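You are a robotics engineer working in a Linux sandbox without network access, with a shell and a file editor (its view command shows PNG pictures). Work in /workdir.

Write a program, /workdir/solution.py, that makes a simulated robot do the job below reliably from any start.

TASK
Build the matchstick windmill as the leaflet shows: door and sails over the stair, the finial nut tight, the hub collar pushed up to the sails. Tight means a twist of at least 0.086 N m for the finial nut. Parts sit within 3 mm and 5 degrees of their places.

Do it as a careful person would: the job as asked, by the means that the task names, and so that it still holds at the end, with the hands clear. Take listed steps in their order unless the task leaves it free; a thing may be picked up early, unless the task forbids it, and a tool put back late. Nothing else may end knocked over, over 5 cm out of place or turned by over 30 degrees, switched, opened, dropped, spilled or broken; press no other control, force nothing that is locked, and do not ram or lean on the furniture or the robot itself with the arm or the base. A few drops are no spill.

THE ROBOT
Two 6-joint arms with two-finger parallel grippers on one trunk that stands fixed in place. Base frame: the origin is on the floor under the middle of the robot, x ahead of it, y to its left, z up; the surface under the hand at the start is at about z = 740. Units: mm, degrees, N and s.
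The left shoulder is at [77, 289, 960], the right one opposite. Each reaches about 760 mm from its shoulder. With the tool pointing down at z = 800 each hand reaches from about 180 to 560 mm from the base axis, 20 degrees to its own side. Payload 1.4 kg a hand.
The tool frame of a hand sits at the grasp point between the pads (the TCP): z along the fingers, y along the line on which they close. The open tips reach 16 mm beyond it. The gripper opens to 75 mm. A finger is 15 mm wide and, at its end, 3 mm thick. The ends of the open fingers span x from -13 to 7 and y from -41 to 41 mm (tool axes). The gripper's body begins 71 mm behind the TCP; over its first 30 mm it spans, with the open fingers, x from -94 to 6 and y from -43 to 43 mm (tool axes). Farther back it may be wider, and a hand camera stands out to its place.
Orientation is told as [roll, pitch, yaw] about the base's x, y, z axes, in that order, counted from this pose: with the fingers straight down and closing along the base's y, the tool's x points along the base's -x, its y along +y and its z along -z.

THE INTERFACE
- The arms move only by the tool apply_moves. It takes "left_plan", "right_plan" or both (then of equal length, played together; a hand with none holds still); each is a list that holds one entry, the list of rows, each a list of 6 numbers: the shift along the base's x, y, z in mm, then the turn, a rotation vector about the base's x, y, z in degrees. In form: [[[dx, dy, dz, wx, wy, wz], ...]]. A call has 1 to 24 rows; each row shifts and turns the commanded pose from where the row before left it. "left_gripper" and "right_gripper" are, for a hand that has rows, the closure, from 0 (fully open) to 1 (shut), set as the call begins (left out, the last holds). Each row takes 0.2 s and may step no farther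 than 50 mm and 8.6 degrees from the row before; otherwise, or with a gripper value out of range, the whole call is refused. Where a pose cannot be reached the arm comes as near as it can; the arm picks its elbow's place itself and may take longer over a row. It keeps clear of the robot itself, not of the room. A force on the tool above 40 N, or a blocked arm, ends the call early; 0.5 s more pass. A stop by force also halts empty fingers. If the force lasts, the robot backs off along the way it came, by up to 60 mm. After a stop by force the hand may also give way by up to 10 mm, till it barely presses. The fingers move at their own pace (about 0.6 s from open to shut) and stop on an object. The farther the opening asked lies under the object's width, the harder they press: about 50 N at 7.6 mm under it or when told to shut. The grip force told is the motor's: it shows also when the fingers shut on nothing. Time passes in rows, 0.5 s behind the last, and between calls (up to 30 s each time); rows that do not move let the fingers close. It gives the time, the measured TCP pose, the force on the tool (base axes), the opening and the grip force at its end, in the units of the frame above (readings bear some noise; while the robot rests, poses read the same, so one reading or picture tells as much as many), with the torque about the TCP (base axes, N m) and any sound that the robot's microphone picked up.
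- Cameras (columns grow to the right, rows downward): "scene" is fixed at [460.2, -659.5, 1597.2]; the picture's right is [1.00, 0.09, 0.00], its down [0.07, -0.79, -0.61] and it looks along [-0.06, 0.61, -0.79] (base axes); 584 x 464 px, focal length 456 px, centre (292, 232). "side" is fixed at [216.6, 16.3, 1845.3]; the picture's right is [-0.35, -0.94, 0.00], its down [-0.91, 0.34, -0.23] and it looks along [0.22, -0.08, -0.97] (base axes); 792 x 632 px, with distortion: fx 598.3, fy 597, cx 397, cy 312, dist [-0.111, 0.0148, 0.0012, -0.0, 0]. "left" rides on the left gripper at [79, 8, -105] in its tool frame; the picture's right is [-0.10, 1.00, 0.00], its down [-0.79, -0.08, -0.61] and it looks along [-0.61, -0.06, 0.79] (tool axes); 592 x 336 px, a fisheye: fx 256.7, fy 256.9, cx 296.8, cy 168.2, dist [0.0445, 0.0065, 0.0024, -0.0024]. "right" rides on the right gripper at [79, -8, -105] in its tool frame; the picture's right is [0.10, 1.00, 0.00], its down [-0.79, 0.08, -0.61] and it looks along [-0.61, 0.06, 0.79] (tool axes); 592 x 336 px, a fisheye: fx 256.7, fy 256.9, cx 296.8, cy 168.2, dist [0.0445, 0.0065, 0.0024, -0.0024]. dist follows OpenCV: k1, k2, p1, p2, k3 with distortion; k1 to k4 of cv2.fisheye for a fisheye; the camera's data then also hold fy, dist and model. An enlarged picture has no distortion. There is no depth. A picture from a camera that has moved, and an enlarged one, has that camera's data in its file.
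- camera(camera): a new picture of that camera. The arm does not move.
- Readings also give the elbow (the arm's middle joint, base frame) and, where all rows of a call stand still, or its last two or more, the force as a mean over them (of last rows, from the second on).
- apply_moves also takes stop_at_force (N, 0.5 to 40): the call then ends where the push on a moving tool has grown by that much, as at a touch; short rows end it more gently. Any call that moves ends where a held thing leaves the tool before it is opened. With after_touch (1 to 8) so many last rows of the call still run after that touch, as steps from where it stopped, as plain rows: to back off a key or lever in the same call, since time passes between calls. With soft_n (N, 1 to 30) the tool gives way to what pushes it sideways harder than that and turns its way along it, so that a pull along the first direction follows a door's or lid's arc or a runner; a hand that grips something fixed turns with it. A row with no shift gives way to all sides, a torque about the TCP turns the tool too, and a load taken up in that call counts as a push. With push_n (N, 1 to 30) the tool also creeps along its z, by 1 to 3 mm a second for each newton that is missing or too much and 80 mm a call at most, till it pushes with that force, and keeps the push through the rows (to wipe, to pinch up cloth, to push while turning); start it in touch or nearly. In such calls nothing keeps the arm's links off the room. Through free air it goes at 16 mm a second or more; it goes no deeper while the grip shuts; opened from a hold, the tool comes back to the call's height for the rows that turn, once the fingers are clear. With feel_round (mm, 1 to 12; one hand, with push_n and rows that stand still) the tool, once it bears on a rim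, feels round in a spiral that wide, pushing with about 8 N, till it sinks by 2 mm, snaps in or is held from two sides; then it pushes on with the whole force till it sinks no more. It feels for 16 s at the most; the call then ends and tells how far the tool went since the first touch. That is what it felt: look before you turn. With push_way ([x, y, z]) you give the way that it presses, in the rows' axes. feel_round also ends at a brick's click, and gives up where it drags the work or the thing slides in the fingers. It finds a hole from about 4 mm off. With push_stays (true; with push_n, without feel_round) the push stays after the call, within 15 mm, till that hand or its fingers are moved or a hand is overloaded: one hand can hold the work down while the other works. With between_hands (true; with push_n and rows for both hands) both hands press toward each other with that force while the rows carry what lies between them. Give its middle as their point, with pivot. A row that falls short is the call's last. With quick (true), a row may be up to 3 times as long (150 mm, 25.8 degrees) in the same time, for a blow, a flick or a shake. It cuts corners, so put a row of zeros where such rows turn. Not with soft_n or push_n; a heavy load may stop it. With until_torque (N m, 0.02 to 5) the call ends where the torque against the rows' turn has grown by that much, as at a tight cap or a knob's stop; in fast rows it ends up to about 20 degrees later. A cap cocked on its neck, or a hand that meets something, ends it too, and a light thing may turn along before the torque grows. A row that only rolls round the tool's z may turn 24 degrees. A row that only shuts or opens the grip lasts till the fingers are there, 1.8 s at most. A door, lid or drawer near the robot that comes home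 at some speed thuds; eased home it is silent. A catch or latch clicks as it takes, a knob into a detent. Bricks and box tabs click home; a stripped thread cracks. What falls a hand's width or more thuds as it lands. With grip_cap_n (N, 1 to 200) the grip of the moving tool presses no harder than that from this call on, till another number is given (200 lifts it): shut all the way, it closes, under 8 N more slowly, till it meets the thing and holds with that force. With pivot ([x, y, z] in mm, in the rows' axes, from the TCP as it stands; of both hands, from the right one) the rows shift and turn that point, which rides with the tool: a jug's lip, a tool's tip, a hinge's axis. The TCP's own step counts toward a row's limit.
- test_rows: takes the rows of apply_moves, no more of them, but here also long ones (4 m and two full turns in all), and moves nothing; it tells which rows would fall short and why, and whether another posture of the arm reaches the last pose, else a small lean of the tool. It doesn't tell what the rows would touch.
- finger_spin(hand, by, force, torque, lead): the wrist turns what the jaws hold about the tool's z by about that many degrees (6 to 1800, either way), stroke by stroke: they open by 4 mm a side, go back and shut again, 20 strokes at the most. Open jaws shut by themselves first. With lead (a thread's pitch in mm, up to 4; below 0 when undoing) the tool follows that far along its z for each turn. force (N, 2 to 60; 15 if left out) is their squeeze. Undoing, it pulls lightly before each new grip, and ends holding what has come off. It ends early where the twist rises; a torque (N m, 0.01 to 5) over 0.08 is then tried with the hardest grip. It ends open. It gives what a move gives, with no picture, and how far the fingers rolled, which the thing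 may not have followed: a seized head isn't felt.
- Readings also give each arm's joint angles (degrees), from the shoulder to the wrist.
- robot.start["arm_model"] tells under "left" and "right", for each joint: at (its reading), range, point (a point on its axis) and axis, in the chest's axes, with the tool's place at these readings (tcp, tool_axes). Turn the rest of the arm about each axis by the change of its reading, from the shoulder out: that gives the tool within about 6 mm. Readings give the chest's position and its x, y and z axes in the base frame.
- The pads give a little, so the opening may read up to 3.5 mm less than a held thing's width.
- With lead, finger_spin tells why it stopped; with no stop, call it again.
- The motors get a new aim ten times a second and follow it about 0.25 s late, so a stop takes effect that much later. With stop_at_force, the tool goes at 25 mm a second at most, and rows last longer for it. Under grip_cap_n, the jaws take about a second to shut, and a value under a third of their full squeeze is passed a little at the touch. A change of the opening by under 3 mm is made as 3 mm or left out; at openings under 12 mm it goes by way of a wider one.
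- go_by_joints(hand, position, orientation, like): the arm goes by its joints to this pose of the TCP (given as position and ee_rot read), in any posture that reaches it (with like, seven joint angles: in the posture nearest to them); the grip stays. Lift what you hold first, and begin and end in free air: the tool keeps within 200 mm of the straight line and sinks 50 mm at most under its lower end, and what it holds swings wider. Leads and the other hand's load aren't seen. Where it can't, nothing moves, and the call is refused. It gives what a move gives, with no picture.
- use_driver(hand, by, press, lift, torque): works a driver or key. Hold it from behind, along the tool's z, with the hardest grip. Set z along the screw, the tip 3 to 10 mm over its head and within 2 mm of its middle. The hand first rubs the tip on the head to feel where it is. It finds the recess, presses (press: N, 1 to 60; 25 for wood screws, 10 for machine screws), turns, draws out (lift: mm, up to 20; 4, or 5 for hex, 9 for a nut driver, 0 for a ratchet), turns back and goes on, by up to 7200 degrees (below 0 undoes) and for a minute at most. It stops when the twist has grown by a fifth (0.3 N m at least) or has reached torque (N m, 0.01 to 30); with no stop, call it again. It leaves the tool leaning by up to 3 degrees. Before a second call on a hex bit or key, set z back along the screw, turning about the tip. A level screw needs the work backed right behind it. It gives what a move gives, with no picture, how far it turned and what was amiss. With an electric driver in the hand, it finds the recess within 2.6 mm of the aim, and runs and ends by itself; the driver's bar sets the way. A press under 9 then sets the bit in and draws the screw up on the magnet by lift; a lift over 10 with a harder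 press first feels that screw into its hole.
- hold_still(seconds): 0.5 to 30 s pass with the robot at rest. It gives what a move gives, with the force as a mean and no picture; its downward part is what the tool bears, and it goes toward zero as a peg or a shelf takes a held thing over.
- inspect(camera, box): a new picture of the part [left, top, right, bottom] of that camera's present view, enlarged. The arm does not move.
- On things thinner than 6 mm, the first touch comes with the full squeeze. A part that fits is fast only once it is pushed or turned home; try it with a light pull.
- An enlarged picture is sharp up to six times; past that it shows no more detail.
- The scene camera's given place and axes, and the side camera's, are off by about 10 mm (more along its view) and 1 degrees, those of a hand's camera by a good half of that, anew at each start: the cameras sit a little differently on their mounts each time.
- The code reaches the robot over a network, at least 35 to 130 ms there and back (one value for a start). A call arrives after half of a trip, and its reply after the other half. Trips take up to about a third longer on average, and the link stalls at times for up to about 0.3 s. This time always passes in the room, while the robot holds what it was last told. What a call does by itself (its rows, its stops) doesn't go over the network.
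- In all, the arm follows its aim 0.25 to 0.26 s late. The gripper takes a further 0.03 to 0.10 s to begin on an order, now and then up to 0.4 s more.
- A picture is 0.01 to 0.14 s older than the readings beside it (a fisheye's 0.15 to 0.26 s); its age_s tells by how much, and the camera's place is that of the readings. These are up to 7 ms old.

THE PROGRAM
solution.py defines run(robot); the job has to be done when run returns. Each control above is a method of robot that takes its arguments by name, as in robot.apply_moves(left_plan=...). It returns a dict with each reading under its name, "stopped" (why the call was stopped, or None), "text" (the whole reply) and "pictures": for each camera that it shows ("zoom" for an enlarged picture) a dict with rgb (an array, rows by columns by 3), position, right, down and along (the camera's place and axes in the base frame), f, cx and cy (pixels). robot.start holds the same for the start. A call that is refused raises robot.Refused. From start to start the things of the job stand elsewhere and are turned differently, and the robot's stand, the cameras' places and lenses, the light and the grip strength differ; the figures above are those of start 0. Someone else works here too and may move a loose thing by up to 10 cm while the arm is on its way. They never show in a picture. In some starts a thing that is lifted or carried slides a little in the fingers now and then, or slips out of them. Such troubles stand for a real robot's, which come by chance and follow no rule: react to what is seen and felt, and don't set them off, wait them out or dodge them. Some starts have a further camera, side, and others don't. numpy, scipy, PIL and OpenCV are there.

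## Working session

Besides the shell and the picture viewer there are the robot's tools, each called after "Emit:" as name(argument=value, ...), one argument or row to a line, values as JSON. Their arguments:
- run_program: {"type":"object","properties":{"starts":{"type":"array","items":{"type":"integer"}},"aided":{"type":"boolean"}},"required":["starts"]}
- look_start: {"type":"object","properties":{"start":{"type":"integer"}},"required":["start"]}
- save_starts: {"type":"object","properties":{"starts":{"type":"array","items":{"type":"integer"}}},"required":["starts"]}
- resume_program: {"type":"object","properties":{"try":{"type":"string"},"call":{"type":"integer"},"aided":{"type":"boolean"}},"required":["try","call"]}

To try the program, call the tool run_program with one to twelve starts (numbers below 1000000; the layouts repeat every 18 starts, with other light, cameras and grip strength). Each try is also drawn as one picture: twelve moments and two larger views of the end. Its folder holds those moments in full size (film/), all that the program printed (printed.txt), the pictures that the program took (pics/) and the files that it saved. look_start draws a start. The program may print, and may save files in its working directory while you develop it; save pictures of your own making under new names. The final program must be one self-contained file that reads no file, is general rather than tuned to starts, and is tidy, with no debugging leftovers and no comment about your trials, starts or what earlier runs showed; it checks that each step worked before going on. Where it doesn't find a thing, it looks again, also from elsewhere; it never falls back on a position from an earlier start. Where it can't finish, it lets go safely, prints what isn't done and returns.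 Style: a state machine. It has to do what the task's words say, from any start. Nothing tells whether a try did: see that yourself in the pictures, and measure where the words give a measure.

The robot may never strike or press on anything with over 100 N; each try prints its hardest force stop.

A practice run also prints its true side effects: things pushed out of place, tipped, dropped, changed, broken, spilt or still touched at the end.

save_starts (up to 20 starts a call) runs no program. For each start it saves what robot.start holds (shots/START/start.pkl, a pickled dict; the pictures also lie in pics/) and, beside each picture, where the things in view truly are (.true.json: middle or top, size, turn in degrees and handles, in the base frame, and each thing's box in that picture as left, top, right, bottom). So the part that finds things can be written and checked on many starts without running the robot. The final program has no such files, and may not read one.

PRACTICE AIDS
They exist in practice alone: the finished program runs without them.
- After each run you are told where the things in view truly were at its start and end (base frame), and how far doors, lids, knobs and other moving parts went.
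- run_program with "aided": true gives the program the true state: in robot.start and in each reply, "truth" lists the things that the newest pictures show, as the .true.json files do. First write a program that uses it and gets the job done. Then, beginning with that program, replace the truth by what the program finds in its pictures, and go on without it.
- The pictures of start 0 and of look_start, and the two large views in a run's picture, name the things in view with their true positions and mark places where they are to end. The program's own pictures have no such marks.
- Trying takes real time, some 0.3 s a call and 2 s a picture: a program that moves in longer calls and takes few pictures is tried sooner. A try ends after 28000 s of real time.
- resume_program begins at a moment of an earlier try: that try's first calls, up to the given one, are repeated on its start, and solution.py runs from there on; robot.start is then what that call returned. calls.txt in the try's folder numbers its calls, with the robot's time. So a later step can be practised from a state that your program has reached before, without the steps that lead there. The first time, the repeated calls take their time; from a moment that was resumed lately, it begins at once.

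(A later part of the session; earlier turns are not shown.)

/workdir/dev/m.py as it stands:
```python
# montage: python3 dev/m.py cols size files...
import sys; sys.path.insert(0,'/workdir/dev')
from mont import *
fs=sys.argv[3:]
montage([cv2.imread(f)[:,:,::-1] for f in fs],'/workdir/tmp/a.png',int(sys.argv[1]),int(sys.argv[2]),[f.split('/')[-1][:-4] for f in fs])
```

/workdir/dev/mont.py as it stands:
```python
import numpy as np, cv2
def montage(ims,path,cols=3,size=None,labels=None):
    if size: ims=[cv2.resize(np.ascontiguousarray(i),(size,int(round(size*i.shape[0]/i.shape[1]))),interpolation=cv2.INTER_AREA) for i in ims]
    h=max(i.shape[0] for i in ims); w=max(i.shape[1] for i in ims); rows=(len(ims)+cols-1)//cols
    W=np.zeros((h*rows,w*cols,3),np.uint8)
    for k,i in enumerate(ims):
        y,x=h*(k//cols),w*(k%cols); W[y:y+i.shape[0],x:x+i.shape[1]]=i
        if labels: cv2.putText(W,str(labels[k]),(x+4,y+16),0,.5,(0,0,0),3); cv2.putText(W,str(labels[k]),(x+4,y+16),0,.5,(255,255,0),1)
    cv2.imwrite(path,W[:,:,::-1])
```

```bash
cd /workdir && export OMP_NUM_THREADS=1 OPENBLAS_NUM_THREADS=1 && P=runs/080_start323/pics; python3 dev/m.py 4 330 $P/909_zoom.png $P/910_zoom.png $P/914_zoom.png $P/915_zoom.png $P/916_zoom.png $P/919_zoom.png $P/923_zoom.png $P/927_zoom.png $P/929_zoom.png $P/932_zoom.png $P/935_zoom.png $P/938_zoom.png $P/941_zoom.png $P/944_zoom.png $P/947_zoom.png $P/950_zoom.png; cat src/k_find.py | sed -n 1,415p
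```

```text
from j_plan import *

# ----------------------------------------------------------------------------
# Finding loose parts: guess poses from the colours, then fit them to the edges
# ----------------------------------------------------------------------------

LEVEL = spread([3, 3, 0.3], [0.3, 0.3, 6])
LEANING = spread(3, 8)
# The middles of the patches, on a hand's own side of the board, in which it looks the table over.
PATCHES = [(110, 85), (-110, 85), (-110, 255), (110, 255), (110, 425), (-110, 425)]


class Missing(Trouble):
    """A part is not where it was thought to be."""

    def __init__(self, part):
        super().__init__(f"the {part.name} is not where it was")
        part.forget()


class Elsewhere(Trouble):
    """A part is seen, but lies otherwise than was thought."""


class Unseen(Trouble):
    """The pictures do not show a part well enough."""


class Evidence:
    """For each pixel of a view, how much likelier it shows each material than the empty table."""

    def __init__(self, view, floors, known, backdrop):
        self.view = view
        rgb = view.plain(view.target)
        costs = costs_of(cv2.GaussianBlur(rgb, (0, 0), 1.0)[::2, ::2])
        empty = np.minimum(costs[..., [MAT, TABLE, BLACK]].min(2), 3)
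        uv = 2.0 * np.stack(np.indices(empty.shape)[::-1], -1).reshape(-1, 2)
        materials = view.cast(uv, floors)[1].reshape(empty.shape)
        self.mat = materials == MAT
        for shades, blur in (([RIM, BEECH, WOOD], 3), ([BEECH, WOOD, BROWN], 5), ([WOOD, BROWN], 5), ([GREEN], 5)):
            own = cv2.dilate(np.uint8(materials == shades[0]), np.ones((blur, blur))) > 0
            empty[own] = np.minimum(empty[own], costs[own][:, shades].min(1))
        self.odds = np.clip(empty[..., None] - costs[..., :BEECH], -2.5, 2.5).astype(np.float16)
        self.odds[..., STEEL:] = np.maximum(self.odds[..., STEEL:], -1) + 0.3
        least = costs[..., :STEEL].min(2, keepdims=True)
        self.colours = ((costs[..., :STEEL] < least + 0.5) & (least < empty[..., None] - 1)
                        & ~view.covered(backdrop)[::2, ::2, None])
        self.free = np.ones(empty.shape, bool)
        self.cover(view.screens + list(known))

    def cover(self, bodies):
        mask = cv2.dilate(self.view.covered(bodies).astype(np.uint8), np.ones((7, 7)))
        self.free = self.free & (mask[::2, ::2] == 0)

    def look_up(self, points, materials):
        """The odds of materials at points in the camera's frame, and whether the picture tells anything there."""
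        view = self.view
        uv = points[..., :2] / points[..., 2:] * view.f + view.middle
        u, v = np.moveaxis(np.clip(uv / 2 + 0.5, 0, np.array(self.free.shape[::-1]) - 1).astype(int), -1, 0)
        behind_board = self.mat[v, u] & (points @ view.pose[2, :3] + view.pose[2, 3] < MAT_HEIGHT - 1)
        return self.odds[v, u, materials], view.shows(uv, 0) & self.free[v, u] & ~behind_board

    def nearness(self, depth):
        """How much larger an area at some depth shows than at the view's target."""
        return np.clip(self.view.local(self.view.target)[2] / depth, 0.7, 1.4) ** 2

    def weigh(self, skin, poses):
        """For a stack of poses, roughly: the odds summed over the part's area, and the share of it in view."""
        view, out = self.view, np.zeros((2, len(poses)))
        near = np.flatnonzero(view.shows(view.project(poses[:, :3, 3]), -90) & (view.local(poses[:, :3, 3])[:, 2] > 30))
        if len(near):
            local = (inv(view.pose) @ poses[near]).astype(np.float32)
            ways = ((local[:, None, :3, 3] @ local[:, :3, :3])[:, 0] @ skin.WAYS.T).argmax(1)
            points = apply(local, skin.points[ways])
            odds, seen = self.look_up(points, skin.materials[ways])
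            areas = skin.areas[ways] * self.nearness(points[..., 2].mean(1))
            out[:, near] = (seen * odds).mean(1, dtype=float) * areas, seen.mean(1)
        return out

    def weigh_closely(self, body):
        """The odds summed over the area that a body covers, and that area, in square mm."""
        view, step = self.view, max(0.6, body.shape.radius / 50)
        scale = view.f / max(view.local(body.centre)[2], 30)
        corners = np.clip(view.project(apply(body.pose, body.shape.corners)), 0, view.size)
        uv = np.stack(np.meshgrid(*(np.arange(low, high, step * scale) for low, high in
                                    zip(corners.min(0), corners.max(0)))), -1).reshape(-1, 2)
        depth, materials = view.cast(uv, [body])[:2]
        hit = materials != OTHER
        odds, seen = self.look_up(view.rays(uv[hit]) @ view.pose[:3, :3] * depth[hit, None], materials[hit])
        return np.array([odds[seen].sum(dtype=float), seen.sum()]) * step ** 2 * self.nearness(view.f / scale)


class Sighting:
    """A part fitted to some views, and how well the colours and the edges bear that out."""

    def __init__(self, part, at, doubt, evidence, others, reach, start=None):
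        fit = fit_shape(part.shape, at, doubt, [e.view for e in evidence], others, reach, start)
        odds, area = sum(e.weigh_closely(Body(part.shape, fit.pose)) for e in evidence)
        self.pose, self.doubt, self.share = fit.pose, fit.doubt, fit.share
        self.evidence, self.colour = [copy.copy(e) for e in evidence], odds / (area + 1)
        self.merit = odds / 100 + 0.1 * fit.count * (2 - 1 / max(fit.share, 0.05))
        self.good = self.share > 0.45 and self.colour > 0.2 and fit.count > 12
        self.sharp = self.share > (0.58 if self.colour > -0.8 else 0.7) and fit.count > 30
        self.lead = np.inf

    def sights(self):
        return np.array([unit(self.pose[:3, 3] - e.view.pose[:3, 3]) for e in self.evidence])


class Finder:
    """Finds where the loose parts lie."""

    def __init__(self, scene):
        self.scene, self.random = scene, scene.random

    def evidence(self, view, part=None):
        """What a view tells of loose parts. One that has been in a hand may also have fallen onto the ground."""
        scene = self.scene
        fallen = part and part.handled and not any(hand.load for hand in scene.hands)
        floors = [scene.board, scene.ground] if fallen else [scene.board]
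        return Evidence(view, floors, scene.bodies(floors + [part]) + scene.presumed([part]), [scene.surroundings])

    def floor(self, points):
        """The height of the table, the board, the cleats or the ground under some points."""
        local = points[..., :2] - self.scene.board.pose[:2, 3]
        on_board = (np.abs(local) < BOARD_SIZE / 2).all(-1)
        beyond = np.abs(local - GROUND_ON_BOARD[:2, 3]) - GROUND_SIZE[:2] / 2
        on_cleat = (beyond.max(-1) < 10) & (beyond.min(-1) < -10)
        raised = np.where(beyond.max(-1) < 0, GROUND_SIZE[2], 8 * on_cleat)
        return MAT_HEIGHT + BOARD_THICKNESS * (on_board - 1.0) + raised

    def settle(self, part, poses):
        """Lets poses down onto what lies under them, and tells where that is flat; there the part lies level."""
        outline = np.vstack([part.shape.corners, part.skin.samples[:60]])
        flat = np.ptp(self.floor(apply(poses, outline)), axis=1) == 0
        up = (poses[:, :3, :3] @ part.ups[(poses[:, 2, :3] @ part.ups.T).argmax(1)][..., None])[..., 0]
        tilt = np.arccos(np.clip(up[:, 2], -1, 1))
        poses = part.turned(poses, unit(np.cross(up, Z)) * (tilt * (flat | (tilt < 4 * DEG)))[:, None])
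        points = apply(poses, outline)
        poses[:, 2, 3] += (self.floor(points) - points[..., 2]).max(1)
        return poses, flat

    def traces(self, part, evidence):
        """The lines of sight, as eyes and rays, to pixels of the part's most telling colour."""
        eyes, rays, board = [], [], self.scene.board.pose[:3, 3]
        for e in evidence:
            mask = e.free & e.colours[..., part.colour]
            uv = 2.0 * np.argwhere(cv2.erode(mask.astype(np.uint8), np.ones((2, 2))))[:, ::-1]
            uv = uv[(np.abs(e.view.on_plane(uv, MAT_HEIGHT) - board)[:, :2] < BOARD_SIZE / 2 + [130, 200]).all(1)]
            rays.append(e.view.rays(uv))
            eyes.append(np.tile(e.view.pose[:3, 3], (len(uv), 1)))
        return np.vstack(eyes), np.vstack(rays)

    def guesses(self, part, eyes, rays):
        """For each line of sight, a chance pose in which it would meet that colour on the part."""
        random, count, board = self.random, len(rays), self.scene.board.pose[:3, 3]
        spots = meet_level(eyes, rays, MAT_HEIGHT + 10)
        rests = np.array([rest for rest, _ in part.rests])
        rests = rests[np.maximum(random.integers(-len(rests) // 3, len(rests), count), 0)]
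        poses = pose(turn(Z, random.uniform(0, 2 * np.pi, count)), spots) @ rests
        beyond = np.abs(spots - board)[:, :2] - BOARD_SIZE / 2
        outward = np.eye(3)[beyond.argmax(1)] * np.sign(spots - board)
        tilt = random.uniform(-25, 40, count).clip(0) * DEG * (np.abs(beyond.max(1)) < part.shape.radius + 10)
        poses = part.turned(poses, np.cross(Z, outward) * tilt[:, None])
        own = random.choice(part.skin.samples[part.skin.sample_materials == part.colour], count)
        for _ in range(2):
            points = apply(self.settle(part, poses)[0], own[:, None])[:, 0]
            poses[:, :3, 3] += meet_level(eyes, rays, points[:, 2:]) - points
        return self.settle(part, poses)[0]

    def scores(self, part, evidence, poses):
        odds, shown = sum(e.weigh(part.skin, poses) for e in evidence)
        inside = self.scene.surroundings.shape.distance(poses[:, :3, 3] - self.scene.board.pose[:3, 3]) < -8
        return np.where(inside, -np.inf, odds / np.maximum(shown, 1))

    def likeliest(self, part, evidence, poses):
        """Improves guesses by the colours alone, and gives the best few that are turned unlike."""
        for width in (1, 0.7, 0.5, 0.35, 0.25, 0.15, 0):
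            scores, best = self.scores(part, evidence, poses), []
            for k in np.argsort(-scores)[:300]:
                if len(best) < 7 and all(part.apart(poses[k], poses[b])[1] > 30 for b in best):
                    best.append(k)
            if width:
                steps = self.random.normal(size=(len(best) * 40, 6)) * width
                steps *= self.random.uniform(0.2, 1.2, (len(steps), 1))
                steps *= np.r_[[0.2 * part.shape.radius] * 3, 10 * DEG, 10 * DEG, 20 * DEG]
                tries = shift(steps[:, :3]) @ part.turned(np.repeat(poses[best], 40, 0), steps[:, 3:])
                poses = np.vstack([poses[best], self.settle(part, tries)[0]])
        return [poses[k] for k in best if scores[k] > 0.7 * scores[best[0]] > 0][:4]

    def shown(self, part, at, evidence):
        return np.array([e.weigh(part.skin, at[None])[1, 0] for e in evidence])

    def showing(self, part, at, evidence):
        """The few views that show most of a part at a pose."""
        shown = self.shown(part, at, evidence)
        return [evidence[k] for k in np.argsort(-shown)[:5] if shown[k] > 0.3]

    def sight_resting(self, part, at, evidence):
        poses, flat = self.settle(part, at[None])
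        return Sighting(part, poses[0], LEVEL if flat[0] else LEANING, evidence, self.scene.bodies([part]), 4)

    def best_of(self, part, sightings):
        """The best of some sightings, with its lead over those that are turned otherwise."""
        best = max(sightings, key=lambda s: s.merit)
        rivals = [s.merit for s in sightings if part.apart(s.pose, best.pose)[1] > 20]
        best.lead = best.merit - max(rivals, default=-np.inf)
        return best

    def sight_leaning(self, part, at, evidence):
        return Sighting(part, at, LEANING, evidence, self.scene.bodies([part]), 4)

    def propped(self, part, sighting):
        """A sighting in which the part leans on something unknown, if that fits clearly better."""
        best, hinges = sighting, 9 * DEG * turn(Z, np.arange(6) * 60 * DEG)[:, 0]
        while best.share < 0.75:
            poses = np.vstack([best.pose[None], part.turned(np.array([best.pose] * len(hinges)), hinges)])
            lowest = apply(poses, part.shape.corners)[..., 2].min(1)
            poses[:, 2, 3] += lowest[0] - lowest
            better = max((self.sight_leaning(part, at, best.evidence) for at in poses), key=lambda s: s.merit)
            if better.merit < best.merit or better.share < best.share + 0.06:
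                break
            best = better
        return best if best.share > max(0.55, sighting.share + 0.15) else sighting

    def rivals(self, part, sighting):
        """The sightings of the ways to lie that look much like this one."""
        poses, level = [sighting.pose @ turned for turned in part.lookalikes], part.tilt(sighting.pose) < 2 * DEG
        sight, steepest = self.sight_resting if level else self.sight_leaning, max(part.tilt(sighting.pose), 14 * DEG)
        return [sight(part, at, sighting.evidence) for at in poses if part.tilt(at) < steepest + 4 * DEG]

    def identify(self, part, evidence, near=None):
        """The best sighting of a part in some views, if need be only near a point; None if it is not there."""
        eyes, rays = self.traces(part, evidence)
        if near is not None:
            close = norm(np.cross(near - eyes, rays)) < part.shape.radius + 10
            eyes, rays = eyes[close], rays[close]
        spots = meet_level(eyes, rays, MAT_HEIGHT + 10)
        for _ in range(5):
            if len(rays) < 12:
                break
            _, cell, crowd = np.unique(spots[:, :2] // 30, axis=0, return_inverse=True, return_counts=True)
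            chance = 1 / (crowd[cell.ravel()] + 40.0)
            picked = self.random.choice(len(rays), 700, p=chance / chance.sum())
            poses = self.guesses(part, eyes[picked], rays[picked])
            likeliest = spots[picked[self.scores(part, evidence, poses).argmax()]]
            close = norm(spots - likeliest) < max(part.shape.radius, 30)
            picked = self.random.choice(np.flatnonzero(close), 600)
            poses = self.likeliest(part, evidence, self.guesses(part, eyes[picked], rays[picked]))
            if poses and (showing := self.showing(part, poses[0], evidence)):
                found = [self.sight_resting(part, at, showing) for at in poses]
                best = self.best_of(part, found)
                if best.colour > 0.6 and (part.handled or near is not None):
                    best = self.propped(part, best)
                    found = [best] + [s for s in found if part.apart(s.pose, best.pose)[1] > 20]
                if best.share > 0.35:
                    best = self.best_of(part, found + self.rivals(part, best))
                if best.good or best.sharp and near is not None:
                    return best
            eyes, rays, spots = eyes[~close], rays[~close], spots[~close]
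        return None

    def record(self, part, sighting):
        part.pose, part.sighting = sighting.pose, sighting
        part.in_holder = part.holder is not None and part.apart(part.pose, self.scene.board.pose @ part.holder)[0] < 4
        note('seen', part, sighting)  #dev

    def record_all(self, views, wanted=None):
        """Notes every part that is not yet known and shows in some views, the showiest first."""
        evidence = [self.evidence(view, wanted) for view in views]
        order = [part for part in self.scene.parts if part.holder is None or part is wanted]
        for part in 2 * sorted(order, key=lambda part: -part.showiness):
            if part.pose is None and (sighting := self.identify(part, evidence)):
                self.record(part, sighting)
                for e in evidence:
                    e.cover([part])

    def look_in_holder(self, part):
        """Looks from both sides whether a part stands in its holder."""
        scene, evidence = self.scene, []
        held = Body(part.shape, scene.board.pose @ part.holder)
        hand = scene.hands[int(held.centre[1] < 150)]
        scene.park(scene.other(hand))
        for swing in np.radians([45, -35] + self.random.uniform(-10, 10, 2)):
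            with contextlib.suppress(NoWay):
                sight = turn(Z, swing) @ (0.75, 0, -0.66)
                view = scene.look_along(hand, held.centre, part.shape.radius + 30, sight, 300)
                evidence.append(self.evidence(view, part))
                sighting = Sighting(part, held.pose, spread(1, 2), evidence, scene.bodies([part]), 3)
                note('holder', sighting.share, sighting.colour)  #dev
                seen = sighting.good or sighting.sharp and sighting.colour > 0
                if seen and part.apart(sighting.pose, held.pose)[0] < 3:
                    self.record(part, sighting)

    def view_of_patch(self, hand, point, swing=0.0):
        self.scene.park(self.scene.other(hand))
        return self.scene.look_along(hand, point, 150, turn(Z, hand.bearing(point) + swing) @ (0.6, 0, -0.8))

    def survey(self, swing=0.0):
        """Looks the whole table over."""
        views = []
        for hand, (x, y) in itertools.product(self.scene.hands, PATCHES):
            with contextlib.suppress(NoWay):
                views.append(self.view_of_patch(hand, apply(self.scene.board.pose, (x, y * hand.side, 0)), swing))
        self.record_all(views)

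    def search(self, part):
        """Looks for a part round where it was last and then all over the table, from changing directions."""
        scene = self.scene
        if part.holder is not None:
            self.look_in_holder(part)
            part.last_place = (scene.board.pose @ part.holder)[:3, 3]
        points = apply(scene.board.pose, [(x, y * side, 0) for side in (1, -1) for x, y in PATCHES])
        swings, looks, views = np.radians([0, 50, -50] + self.random.uniform(-10, 10, 3)), [], []
        if part.last_place is not None:
            points = points[np.argsort(norm(points - part.last_place))]
            looks = [(swing, np.r_[part.last_place[:2], MAT_HEIGHT]) for swing in swings]
        for swing, point in looks + list(itertools.product(swings, points)):
            if part.pose is None:
                with contextlib.suppress(NoWay):
                    views = views[-3:] + [self.view_of_patch(scene.hands[int(point[1] < 200 * swing)], point, swing)]
                    self.record_all(views, part)
        if part.pose is None:
            raise Unseen(f"the {part.name} is not to be found")

    def is_clear(self, part):
        """Whether the views so far leave no doubt how a part lies."""
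        sighting = part.sighting
        if sighting is None or part.in_holder:
            return True
        sights, plain = sighting.sights(), part.tilt(part.pose) < 2 * DEG and not part.handled
        close = np.array([e.view.f > 4 * e.view.local(part.centre)[2] for e in sighting.evidence])
        return (sighting.lead > (2 if plain else 5) and self.shown(part, part.pose, sighting.evidence).max() > 0.7
                and (plain or (sights @ sights.T).min() < np.cos(25 * DEG))
                and (part.bore is None or (close & (part.along_bore(sights) > 0.6)).any()))

    def view_from_elsewhere(self, part):
        """A close view of a part from a direction unlike those from which it has been seen."""
        scene, options = self.scene, []
        for hand in scene.hands:
            tools, sights = scene.viewpoints(hand, part.centre, (230, 300, 380))
            ways = unit(sights)
            costs = (4 * (ways @ part.sighting.sights().T).max(1) + norm(sights) / 300 + 3 * (ways[:, 2] + 0.6) ** 2
                     + 20 * np.maximum(ways[:, 2] + 0.4, 0) + 20 * np.maximum(0.75 - part.along_bore(ways), 0))
            options.append((np.sort(costs)[:8].mean() if len(costs) else np.inf, hand, tools, costs))
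        for _, hand, tools, costs in sorted(options, key=lambda option: option[0]):
            with contextlib.suppress(NoWay):
                scene.park(scene.other(hand))
                scene.go_to_best(hand, tools, costs, apply(part.pose, part.skin.samples[:12]), [part])
                return scene.look(hand, part.centre, part.shape.radius + 35)
        raise NoWay(f"no camera gets a view of the {part.name}")

    def sight_again(self, part, evidence):
        """A sighting of a part where it is known to lie, or None."""
        kept = (self.sight_resting if part.tilt(part.pose) < 2 * DEG else self.sight_leaning)(part, part.pose, evidence)
        best = self.best_of(part, [kept] + self.rivals(part, kept))
        return best if best.good or best.sharp else None

    def examine(self, part):
        """Looks at a part from further directions until it is clear how it lies."""
        missed = False
        for _ in range(3):
            if not self.is_clear(part):
                new = self.evidence(self.view_from_elsewhere(part), part)
                stayed = new.weigh(part.skin, part.pose[None])[0, 0] > 0
                evidence = [new] + part.sighting.evidence[:4 * stayed]
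                sighting = self.identify(part, evidence, part.centre) or stayed and self.sight_again(part, evidence)
                if sighting:
                    self.record(part, sighting)
                elif missed:
                    raise Missing(part)
                else:
                    missed = True
                    self.scene.poor_eyes.append(new.view.pose[:3, 3])

    def reconcile(self, hand, part, found):
        """Deals with a part that a hand's camera shows away from its known pose.

        The first time, the part is taken to have moved. If other views have put it back since, it is the hand
        that is not where it was thought to be.
        """
        off, doubted = part.centre - apply(found.pose, part.shape.centre), part.doubted
        if doubted is None or norm(off) > 25 or np.greater(part.apart(doubted, part.pose), (4, 10)).any():
            part.doubted = part.pose
            self.record(part, found)
            raise Elsewhere(f"the {part.name} lies otherwise than was thought")
        note('reconciled', off)  #dev
        part.doubted = None
        hand.model.correct(hand.q, hand.play, shift(off) @ found.evidence[0].view.tool)

    def confirm(self, hand, part):
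        """Checks and refines a loose part's pose from where a hand is, if the camera has a view of it."""
        evidence = [self.evidence(self.scene.look(hand, part.centre, part.shape.radius + 25), part)]
        doubt = spread(1, 2) if part.in_holder else LEVEL / 3 if part.tilt(part.pose) < 2 * DEG else spread(1.5, 3)
        sighting = Sighting(part, part.pose, doubt, evidence, self.scene.bodies([part]), 4)
        note('confirm', part, sighting)  #dev
        if self.shown(part, part.pose, evidence)[0] < 0.15:
            return

        def is_near(found):
            return np.less(part.apart(found.pose, part.pose), (5, 12)).all()

        if not (is_near(sighting) and (sighting.sharp or sighting.share > (0.35 if part.in_holder else 0.5)
                                       and sighting.colour > 0.2)):
            found = self.identify(part, evidence)
            if found and not is_near(found):
                return self.reconcile(hand, part, found)
            if not found and not (is_near(sighting) and sighting.share > 0.42 and sighting.colour > -0.5):
                raise Missing(part)
            sighting = sighting if sighting.share > 0.35 and is_near(sighting) else found
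        part.pose = sighting.pose
        if part.bore is not None and part.sighting is None:
            part.sighting, sighting.lead = sighting, 0

    def sight_offer(self, hand, part):[ WARN:0@0.008] global loadsave.cpp:275 findDecoder imread_('runs/080_start323/pics/909_zoom.png'): can't open/read file: check file path/integrity
Traceback (most recent call last):
  File "/workdir/dev/m.py", line 5, in <module>
    montage([cv2.imread(f)[:,:,::-1] for f in fs],'/workdir/tmp/a.png',int(sys.argv[1]),int(sys.argv[2]),[f.split('/')[-1][:-4] for f in fs])
             ~~~~~~~~~~~~~^^^^^^^^^^
TypeError: 'NoneType' object is not subscriptable
```

View /workdir/tmp/a.png

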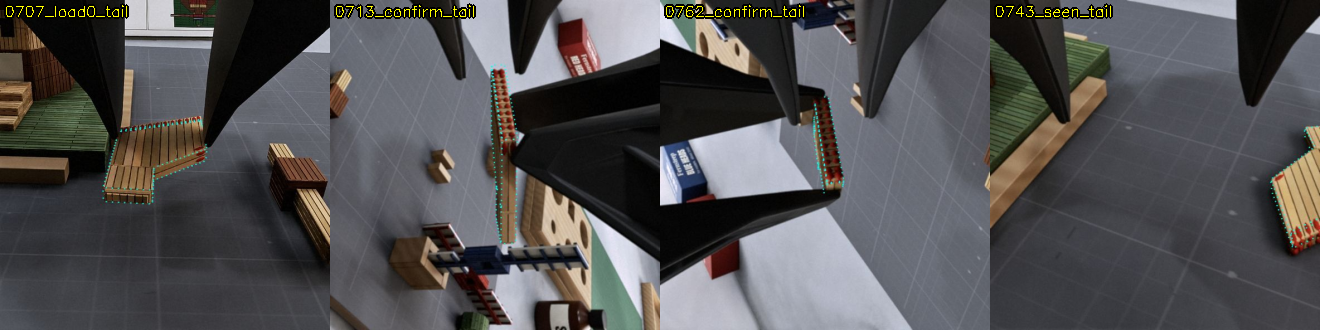

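```bash
cd /workdir && export OMP_NUM_THREADS=1 OPENBLAS_NUM_THREADS=1 && P=runs/080_start323/pics; F=$(ls $P/*_zoom.png | xargs -n1 basename | sort -n | awk -F_ '$1>=898 && $1<=975' | head -24 | sed "s#^#$P/#"); python3 dev/m.py 6 260 $F
```

```text
(no output)
```

View /workdir/tmp/a.png

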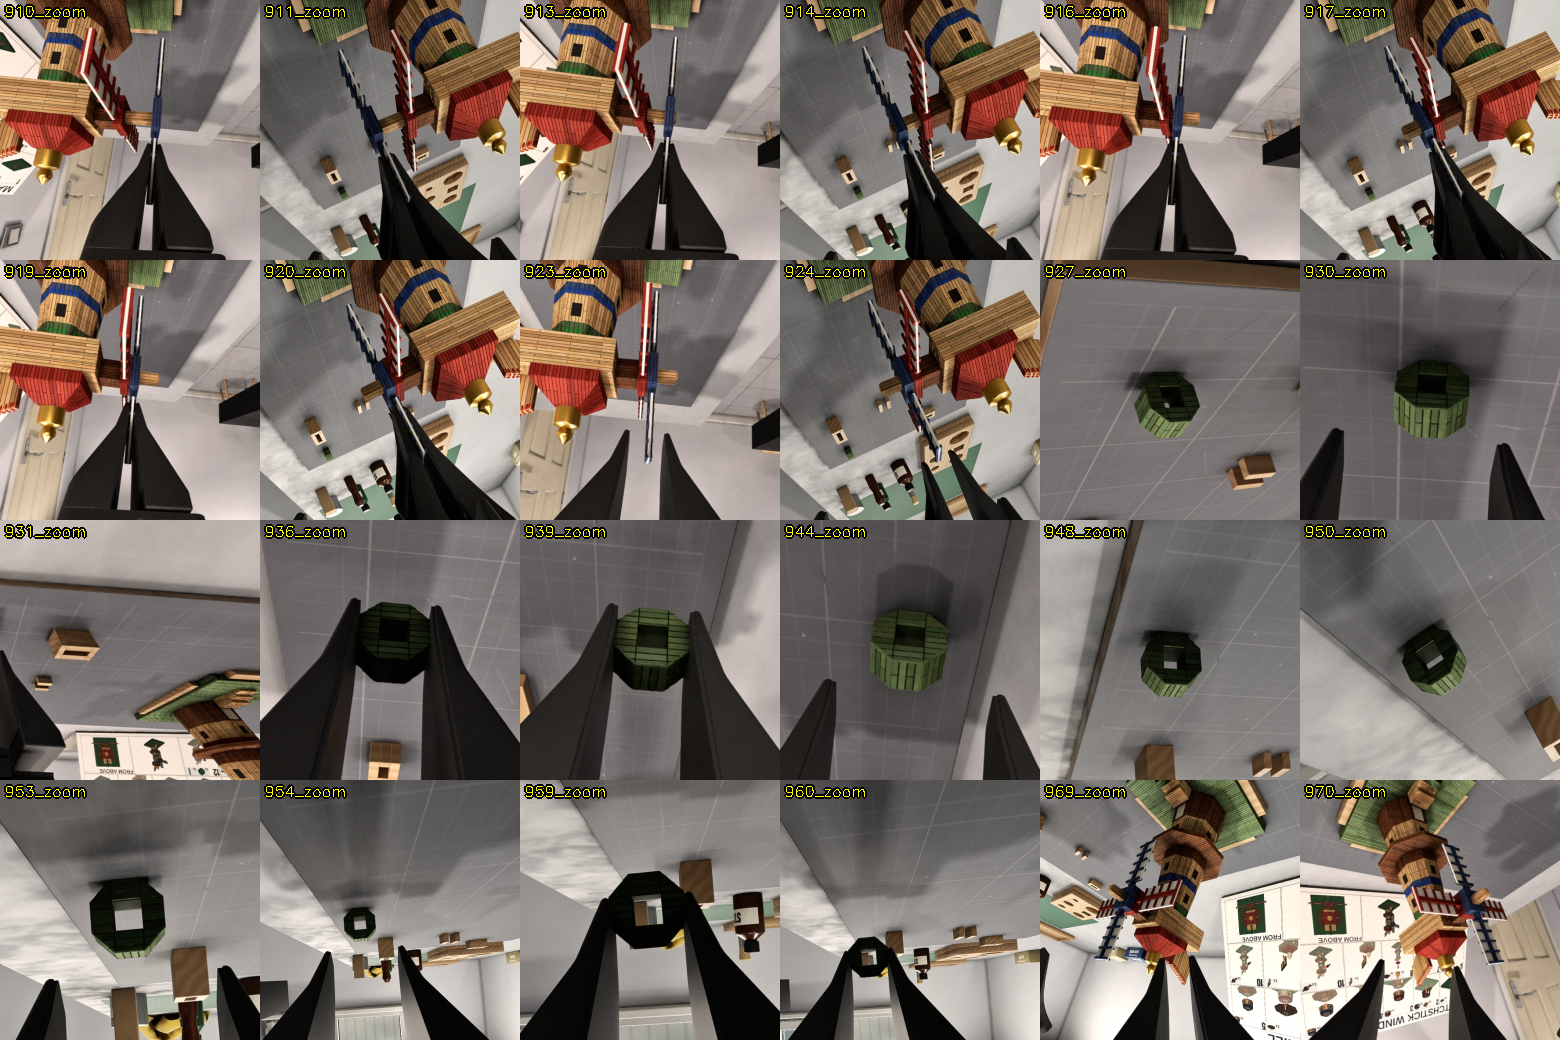

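```bash
cd /workdir && export OMP_NUM_THREADS=1 OPENBLAS_NUM_THREADS=1 && P=runs/080_start323/pics; F=$(ls $P/*_zoom.png | xargs -n1 basename | sort -n | awk -F_ '$1>=971 && $1<=1075' | head -12 | sed "s#^#$P/#"); python3 dev/m.py 4 380 $F; ls -t dev | head -20; sed -n 1,80p dev/exp.py; cat dev/drop_stub.py | head -80
```

```text
t320.py
t319.py
e80.py
t318d.py
t318c.py
drop_stub.py
e79.py
t318b.py
t318.py
e78.py
t317e.py
e77.py
t317c.py
e76.py
t317d.py
e75.py
t317b.py
t317.py
__pycache__
t300d.py
import sys,os,pickle,time,re,builtins,traceback; sys.path[:0]=[os.environ.get('SRC','/workdir/src'),'/workdir/dev']
from n_job import *
import truth as TR
np.set_printoptions(precision=1, suppress=True, linewidth=170)
def fmt(g): return '[%.1f %.1f %.1f|%.1f %.1f %.1f]'%(*g[:3],*(g[3:]/DEG))
KNOWN=re.compile(r'^(t:|left_|right_|chest |(left|right) joints allow|stops so far)')
class G: offline=False; rec=None; log=None; job=None; t0=time.time(); stop=None; pics=True; last=None; ev=[]
def w(*a):
    if G.log is None: G.log=open('log.txt','w',buffering=1) if '/runs/' in os.getcwd() else sys.stdout
    print(G.rec.n if G.rec else '',*a,file=G.log)
class Rec:
    def __init__(s,robot,n=0): s.robot=robot; s.n=n; s.start=robot.start; s.Refused=robot.Refused; G.rec=s
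    def __getattr__(s,name):
        f=getattr(s.robot,name)
        def call(**k):
            r=f(**k); s.n+=1; s.last=r
            if not G.offline:
                os.makedirs('r',exist_ok=True); d=dict(r); d['pictures']={c:dict(p,rgb=cv2.imencode('.png',np.asarray(p['rgb']),[16,1])[1]) for c,p in r.get('pictures',{}).items()}
                pickle.dump((name,k,d),open('r/%04d.pkl'%s.n,'wb'))
                if name=='apply_moves':
                    h='left' if 'left_plan' in k else 'right'; F=np.array(r[h+'_ft_force'])
                    if norm(F)>14: w('  <force>',h,F)
            x=[l for l in r['text'].split('\n') if l.strip() and not KNOWN.match(l)]
            if name not in('inspect','camera') and (x or r['stopped']): w('  <%s> %s'%(name,' '.join(x)[:170]))
            return r
        return call
def overlay(view,bodies,others,name):
    if not G.pics or not G.rec: return
    im=view.rgb.copy(); e=Edges(view,bodies,list(others)+view.screens)
    for u in view.project(e.points): cv2.circle(im,tuple((u*8).round().astype(int)),5,(0,255,255),-1,cv2.LINE_AA,3)
    o='/workdir/tmp/o' if G.offline else 'o'; os.makedirs(o,exist_ok=True); cv2.imwrite(o+'/%04d_%s.jpg'%(G.rec.n,name),im[::-1,::-1,::-1],[1,80])
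def cams(V): return 'cam '+' '.join('%.2f/%d'%(v.fit.share,v.fit.count) for v in V)
class Done(Exception): pass
def snapshot(job):
    S=job.scene; P=job.parts
    H=[{k:v for k,v in h.__dict__.items() if k not in('robot','load','lens','reply')} for h in S.hands]
    L=[h.load and (P.index(h.load.part),h.load.grasp,h.load.pose) for h in S.hands]
    R=[{k:v for k,v in h.reply.items() if k!='pictures'} for h in S.hands]; m=job.move
    d=dict(H=H,L=L,R=R,lens=[h.lens for h in S.hands],board=S.board.pose,ground=S.ground.pose,P=[(p.pose,p.built,p.in_holder,p.last_place,p.handled) for p in P],done=job.done,n=G.rec.n,part=job.part and P.index(job.part),
           move=m and (S.hands.index(m.hand),m.grasp,(m.pick_opening,m.leave_opening),m.source,m.target,m.final))
    return d
def save(job,tag):
    d=snapshot(job); os.makedirs('ck',exist_ok=True)
    if not os.path.exists('ck/lens.pkl'): pickle.dump(d['lens'],open('ck/lens.pkl','wb'))
    del d['lens']; pickle.dump(d,open('ck/%04d_%s.pkl'%(G.rec.n,tag),'wb'))
class Fake:
    Refused=KeyError
    def __init__(s): s.start=pickle.load(open('/workdir/shots/0/start.pkl','rb'))
def load(run,n,robot=None,tag='*'):
    import glob; f=sorted(glob.glob(f'/workdir/runs/{run}/ck/{n:04d}_{tag}.pkl'),key=os.path.getmtime)[0]; d=pickle.load(open(f,'rb')); lens=pickle.load(open(f'/workdir/runs/{run}/ck/lens.pkl','rb'))
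    job=Job(Fake()); restore(job,d,lens,robot)
    return job,getattr(job,f.split('_')[-1][:-4].replace('-','_'),None)
def restore(job,d,lens,robot):
    S=job.scene; P=job.parts; rec=robot and Rec(robot,d['n']); S.robot=rec or S.robot; G.job=job
    for h,x,l,r,le in zip(S.hands,d['H'],d['L'],d['R'],lens):
        h.__dict__.update(x); h.robot=rec; h.reply=r; h.lens=le; h.load=l and Load(P[l[0]],l[1],l[2])
    S.set_board(d['board']); S.ground.pose=d['ground']; job.done=d['done']; job.part=None if d['part'] is None else P[d['part']]
    if 'survey' in job.done: S.keep_out=[S.surroundings]
    for p,x in zip(P,d['P']):
        p.pose,p.built,p.in_holder,p.last_place=x[:4]; p.handled=x[4] if len(x)>4 else p.built; p.in_holder=p.in_holder and p.pose is not None
        if p.handled: p.holder=None
    m=d['move']; job.move=m and Move(*([] if 'src_041' in os.environ.get('SRC','') else [job.part]),S.hands[m[0]],*m[1:])
def note(kind,*a):
    S=G.job and G.job.scene
    if kind=='state':
        job,st=a; G.job=job; n=st.__name__
        if n!='choose':
            w('==',n,job.part.name if job.part else '','%.0fs'%(time.time()-G.t0)); G.last=n
            if G.rec and not G.offline: save(job,n.replace('_','-'))
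        if G.stop and G.stop(job,n): raise Done
    elif kind=='trouble':
        isinstance(a[0],(ValueError,IndexError)) and print('BUG',traceback.format_exception(a[0])[-2:])
        tb=traceback.extract_tb(a[0].__traceback__); w('!!',a[0],'<'.join(t.name for t in tb[::-1][:5])); G.ev.append('%d %s: %s'%(G.rec.n,G.last,str(a[0])[:70]))
    elif kind=='seen':
        p,s=a; w(' seen',p.name,(p.centre-S.board.pose[:3,3]) if S else '','up',p.pose[2,:3].round(2).tolist(),'s%.2f c%.1f lead %.1f n%d'%(s.share,s.colour,s.lead,len(s.evidence)))
        if S: overlay(s.evidence[0].view,[p],S.bodies([p]),'seen_'+p.name[:4])
    elif kind=='confirm':
        p,s=a; w(' confirm',fmt(gap(p.pose,s.pose)),'s%.2f c%.1f'%(s.share,s.colour),cams([s.evidence[0].view])); overlay(s.evidence[0].view,[Body(p.shape,s.pose)],S.bodies([p]),'confirm_'+p.name[:4])
    elif kind=='load':
        p,s,at,n=a; w(' load',fmt(gap(at,s.pose)),'s%.2f c%.1f n%d'%(s.share,s.colour,n),cams([e.view for e in s.evidence]))
import sys; sys.path.insert(0,'/workdir/dev')
from exp import *
DROPS=eval(open('/workdir/tmp/mode').read())
def before(job):
    S=job.scene; p=job.part; present=job.present
    def drop():
        if not DROPS: return present()
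        h=next(h for h in S.hands if h.load); x,y,z=DROPS.pop(0); S.park(S.other(h))
        opts=[]
        for hd,lean,roll in itertools.product(range(-60,61,20),(10,30,50),range(-90,91,45)):
            T=pose(tool_axes(hd*DEG,lean*DEG,roll*DEG)); T=shift(apply(S.board.pose,(x,y,z))-apply(T@h.load.pose,p.shape.centre))@T
            if slack(h.model.joints(T))>10 and .25<abs(T[2,1]): opts.append((S.room(h,T[None],25,shape_balls(p.shape,h.load.pose))[0],len(opts),T))
        w('DROP',x,y,z,max(opts)[0]); S.travel(h,max(opts)[2]); p.pose=h.tool@h.load.pose; p.forget(); job.worker.let_go(h,25); job.move=None
        job.setbacks.clear(); job.carries.clear()
        return job.choose
    drop.__name__='present'; job.present=drop
    return drop
def run(robot):
    drive(robot,resume=('071_start300',680),before=before,stop=lambda j,n: j.parts[9].built or j.setbacks[j.part]>3 or time.time()-G.t0>LIMIT[0])
LIMIT=[1e9]
_b=before
def before(job):
    G.t0=time.time(); LIMIT[0]=600
    return _b(job)
```

View /workdir/tmp/a.png

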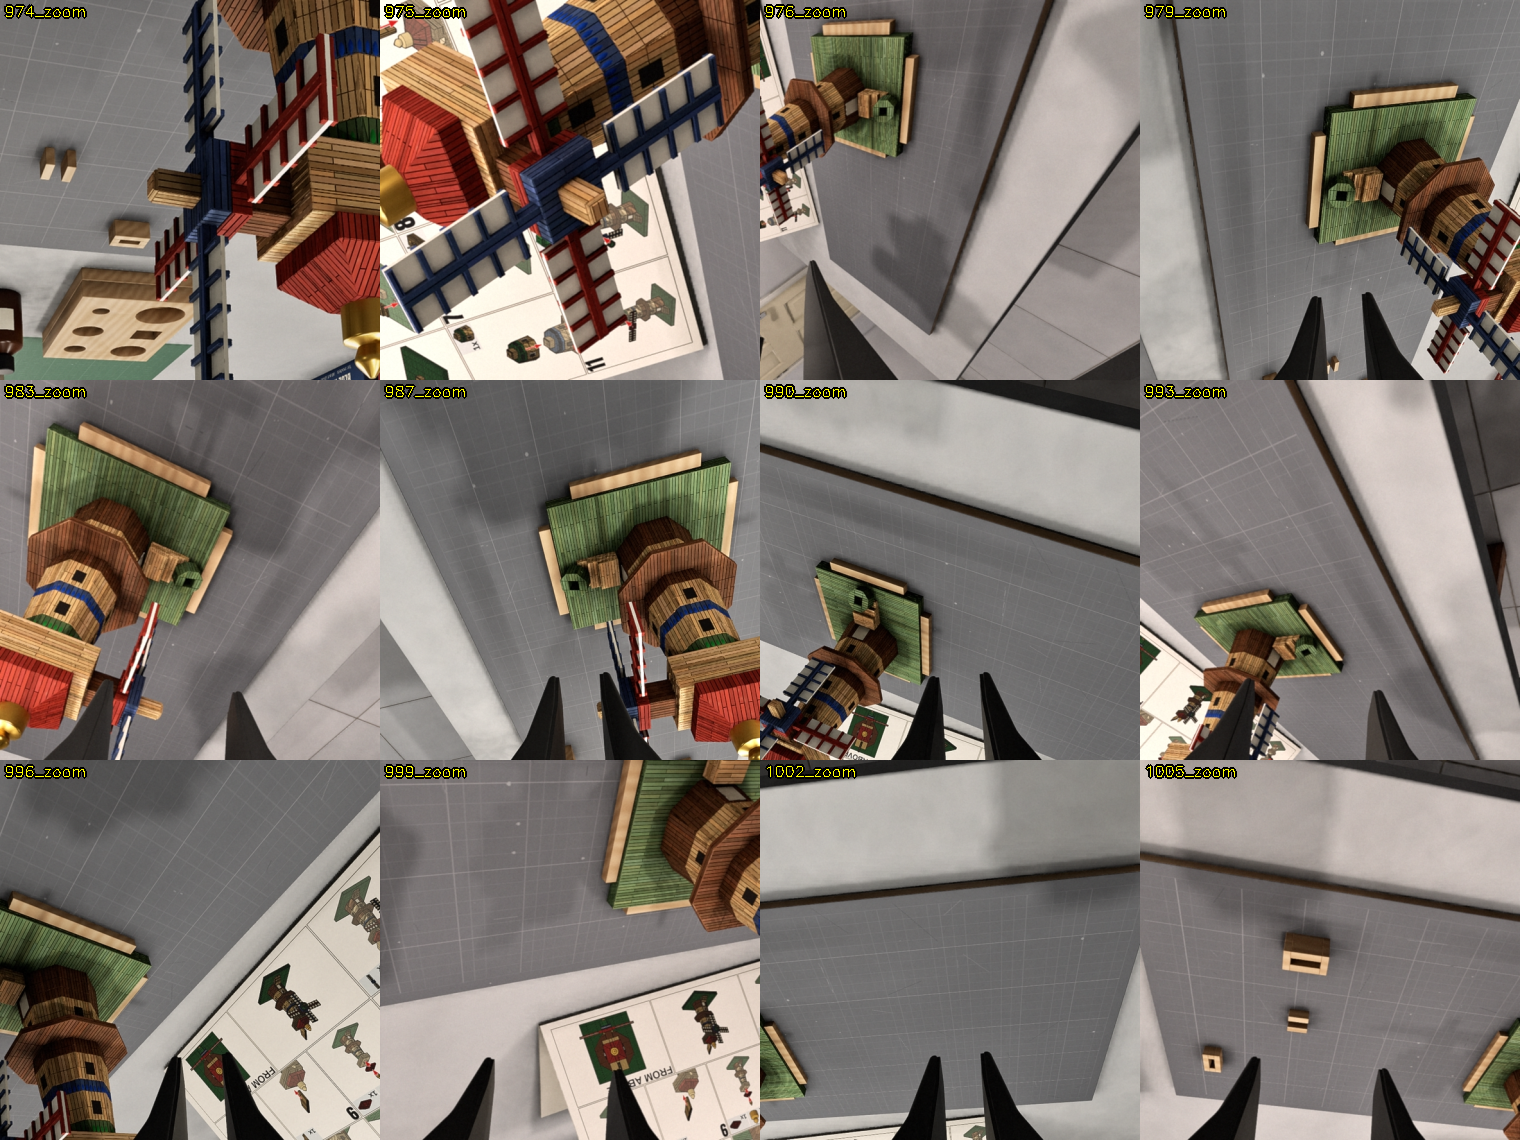

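```bash
cd /workdir && cat src/n_job.py
```

```text
from m_screw import *

# ----------------------------------------------------------------------------
# The job, as a state machine: each state does one step and gives the next state
# ----------------------------------------------------------------------------

SETBACKS_ALLOWED = 12   # for each part
CARRIES_ALLOWED = 16    # for each part
COLLAR_GAP = 0.7        # a wider gap between the collar and the sails calls for another push


class Job:
    def __init__(self, robot):
        self.scene = Scene(robot)
        self.parts = self.scene.parts = make_parts(self.scene.ground)
        self.finder = Finder(self.scene)
        self.worker = Screwer(self.scene, self.finder)
        named = {part.name: part for part in self.parts}
        self.roof, self.nut, self.collar = named["roof"], named["finial nut"], named["hub collar"]
        self.tower = self.parts[self.parts.index(named["door tier"]):self.parts.index(self.roof)]
        self.part, self.move = None, None
        self.done, self.twists, self.last_pushes = set(), 0, 0
        self.setbacks, self.carries = collections.Counter(), collections.Counter()

    def run(self, state=None):
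        state = state or self.choose
        while state:
            note('state', self, state)  #dev
            try:
                state = state()
            except (Trouble, self.scene.robot.Refused, ValueError, IndexError) as trouble:
                print(f"setback: {trouble}")
                note('trouble', trouble)  #dev
                self.setbacks[self.part] += 1
                if state == self.give_up:
                    break
                state = self.recover if self.setbacks[self.part] <= SETBACKS_ALLOWED else self.give_up
        self.report()

    def choose(self):
        """Picks the first step that is not done."""
        if any(hand.load for hand in self.scene.hands):
            return self.plan
        if "calibrate" not in self.done:
            return self.calibrate
        if "survey" not in self.done:
            return self.survey
        for self.part in self.parts:
            if not self.part.built:
                return self.locate
            if self.part is self.nut and "tighten" not in self.done:
                return self.tighten
            if self.part is self.nut and "straighten" not in self.done:
                return self.review
        return self.finish if "inspect" in self.done else self.inspect

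    def calibrate(self):
        for hand in self.scene.hands:
            if len(hand.model.sightings) < 3:
                self.scene.calibrate(hand)
            self.scene.park(hand)
        self.done.add("calibrate")
        return self.choose

    def survey(self):
        for swing in (0, 40 * DEG):
            if any(part.pose is None and part.holder is None for part in self.parts):
                self.finder.survey(swing)
        self.scene.keep_out = [self.scene.surroundings]
        self.done.add("survey")
        return self.choose

    def locate(self):
        """Finds the next part: on its seat, if it may have got there, or else on the table."""
        part = self.part
        if part.handled and (part.pose is None or part.is_at_seat(part.pose)):
            self.worker.face_seat(part)
            if self.worker.check_seat(part, self.scene.hands[0]) is None:
                part.forget()
            elif part.is_seated():
                return self.accept
            elif part.is_caught():
                return self.nudge if part.level else self.press_home
        if part.pose is None:
            self.finder.search(part)
        self.finder.examine(part)
        return self.make_room

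    def make_room(self):
        """Turns to a neighbour first, if that is in the way."""
        self.part = Planner(self.scene, self.part).hindrance() or self.part
        self.finder.examine(self.part)
        return self.plan

    def plan(self):
        """Plans the next carry: toward the seat, or aside for a part whose turn has not come."""
        planner, due = Planner(self.scene, self.part), self.part is self.scene.next_part()
        try:
            self.move = planner.to_seat() if due else planner.to_mat()
        except NoWay:
            if planner.holder:
                if due and planner.holder.load.to_be_righted:
                    return self.hand_over
                planner.holder.load.right_by_mat()
            else:
                if due and self.setbacks[self.part]:
                    return self.get_hold
                self.part.forget()
            raise
        note('plan', planner, self.move)  #dev
        if not self.move.hand.load:
            return self.take
        return self.present if self.move.final else self.set_down

    def take(self):
        self.carries[self.part] += 1
        if self.carries[self.part] > CARRIES_ALLOWED:
            return self.give_up
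        try:
            self.worker.take(self.part, self.move)
        except Elsewhere:
            if self.carries[self.part] > CARRIES_ALLOWED / 4:
                raise
            return self.choose
        return self.plan

    def get_hold(self):
        """Takes a part to hand it over, when no grasp leads to its seat; failing that, drags it into the open."""
        try:
            self.move = Planner(self.scene, self.part).to_other_hand()
        except NoWay:
            return self.drag
        state = self.take()
        return self.hand_over if state == self.plan else state

    def drag(self):
        self.carries[self.part] += 1
        if self.carries[self.part] > CARRIES_ALLOWED:
            return self.give_up
        try:
            self.move = Planner(self.scene, self.part).drag()
        except NoWay:
            self.part.forget()
            raise
        note('drag', self.move.hand.name, (self.move.target - self.move.source)[:3, 3])  #dev
        self.worker.drag(self.part, self.move)
        return self.choose

    def hand_over(self):
        giver = next(hand for hand in self.scene.hands if hand.load)
        planner = Handover(self.scene, giver, giver.load)
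        self.move = planner.to_seat()
        note('plan', planner, self.move)  #dev
        self.worker.hand_over(self.part, self.move)
        return self.plan

    def set_down(self):
        self.worker.set_down(self.move)
        return self.choose

    def present(self):
        hand = self.move.hand
        meant = self.worker.present(self.move)
        mm, degrees = self.part.apart(meant, hand.load.pose)
        return self.join if mm < 3 and degrees < 8 else self.plan

    def join(self):
        hand, worker, misses = self.move.hand, self.worker, []
        push = worker.slide_on if self.part.level else worker.press_down
        push = worker.start_thread if self.part is self.nut else push
        if not any(worker.enter(hand, misses) and push(hand) for _ in range(8)):
            raise Trouble(f"the {self.part.name} does not go on")
        return self.let_go

    def let_go(self):
        part, hand = self.part, self.move.hand
        self.worker.let_go(hand, self.move.leave_opening)
        self.worker.check_seat(part, hand)
        if part.level and part.is_caught() and not part.is_seated():
            return self.nudge
        return self.accept

    def accept(self):
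        if not self.part.is_seated():
            raise Trouble(f"the {self.part.name} is not seen on its seat")
        self.part.built, self.scene.poor_eyes = True, []
        return self.choose

    def press_home(self):
        """Grips an upright part again that has stayed short of its seat, and presses it down."""
        part = self.part
        self.move = Planner(self.scene, part).in_place([part.goal() @ inv(part.pose)])
        self.worker.come_to_seat(part, self.move)
        self.worker.grip(part, self.move, part.pose @ self.move.grasp.tool)
        self.worker.press_down(self.move.hand)
        return self.let_go

    def nudge(self):
        """Pushes a level part home that is already on its guide."""
        part = self.part
        motions = [part.goal(share * part.miss(part.pose)[0] - PUSH_GAP) @ inv(part.pose) for share in (0.5, 0)]
        self.move = Planner(self.scene, part, grasps=part.pushes()).in_place(motions)
        self.worker.come_to_seat(part, self.move)
        self.worker.nudge(part, self.move)
        return self.accept

    def tighten(self):
        self.worker.screw_down(self.nut)
        self.done.add("tighten")
        return self.choose

    def review(self):
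        """Looks the mill over; notes the parts that have come off it, and whether the tower is twisted."""
        self.worker.face_mill()
        missing = self.worker.survey_mill(self.scene.hands)
        for part in reversed(missing):
            if not any(other.built and other.parent is part for other in self.parts):
                part.forget()
        if not self.nut.built:
            self.done -= {"tighten", "straighten"}
        if "tighten" in self.done and not missing and self.twists < 5 and self.worker.next_twist(self.tower, 1.5):
            return self.straighten
        self.done |= {"straighten"} if "tighten" in self.done else set()
        return self.choose

    def straighten(self):
        self.twists += 1
        self.worker.straighten(self.tower, self.roof)
        return self.review

    def inspect(self):
        """Looks the finished mill over, and checks once more that the collar is up to the sails."""
        if self.review() == self.straighten:
            return self.straighten
        if all(part.built for part in self.parts):
            self.part = collar = self.collar
            self.worker.face_seat(collar)
            short = self.worker.check_seat(collar, self.scene.hands[0])
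            if short is not None and short > COLLAR_GAP and collar.is_caught() and self.last_pushes < 2:
                self.last_pushes += 1
                return self.nudge
            collar.built = short is not None and collar.is_seated()
            if not collar.built:
                raise Trouble("the hub collar is not seen up against the sails")
            self.done.add("inspect")
        return self.choose

    def recover(self):
        """Gets the hands clear after a setback and looks the mill over; if setbacks keep coming, begins afresh."""
        scene, part, afresh = self.scene, self.part, self.setbacks[self.part] % 3 == 0
        scene.poor_eyes += [(hand.tool @ hand.mount)[:3, 3] for hand in scene.hands]
        if move := self.move:
            at = move.target if move.hand.load or move.source is None else move.source
            move.part.shunned.append((move.hand, move.grasp, at @ move.grasp.tool))
            if move.hand.holds() and part.level and not part.is_caught() and not afresh:
                self.worker.feel_guide(move.hand)
                if part.is_on_guide():
                    return self.look_again
            self.move = None
        for hand in sorted(scene.hands, key=lambda hand: hand.load is not None):
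            with contextlib.suppress(Trouble):
                self.worker.get_clear(hand)
        holder = next((hand for hand in scene.hands if hand.load), None)
        if holder:
            with contextlib.suppress(NoWay):
                scene.park(scene.other(holder))
            if not afresh:
                return self.choose
            self.worker.set_down(Planner(scene, holder.load.part).to_mat())
        elif afresh and part and not part.built:
            part.forget()
        return self.review if self.parts[0].built else self.choose

    def look_again(self):
        """Makes sure that a held part has come off its guide before it is taken away, or it would pull that out."""
        hand = self.move.hand
        hand.reset()
        if not self.part.sticks():
            self.worker.hover(hand)
        self.worker.watch_joint(hand)
        if self.part.sticks():
            return self.join
        self.worker.get_clear(hand)
        return self.plan

    def give_up(self):
        for hand in self.scene.hands:
            with contextlib.suppress(Trouble):
                self.worker.get_clear(hand)
            if hand.load:
                self.worker.put_away(hand)
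        return self.finish

    def finish(self):
        for hand in self.scene.hands:
            self.scene.park(hand)

    def report(self):
        undone = [f"the {part.name} is not on" for part in self.parts if not part.built]
        undone += ["the finial nut is not tight"] * ("tighten" not in self.done)
        print("not done: " + "; ".join(undone) if undone else "the windmill is built")


def run(robot):
    Job(robot).run()
```

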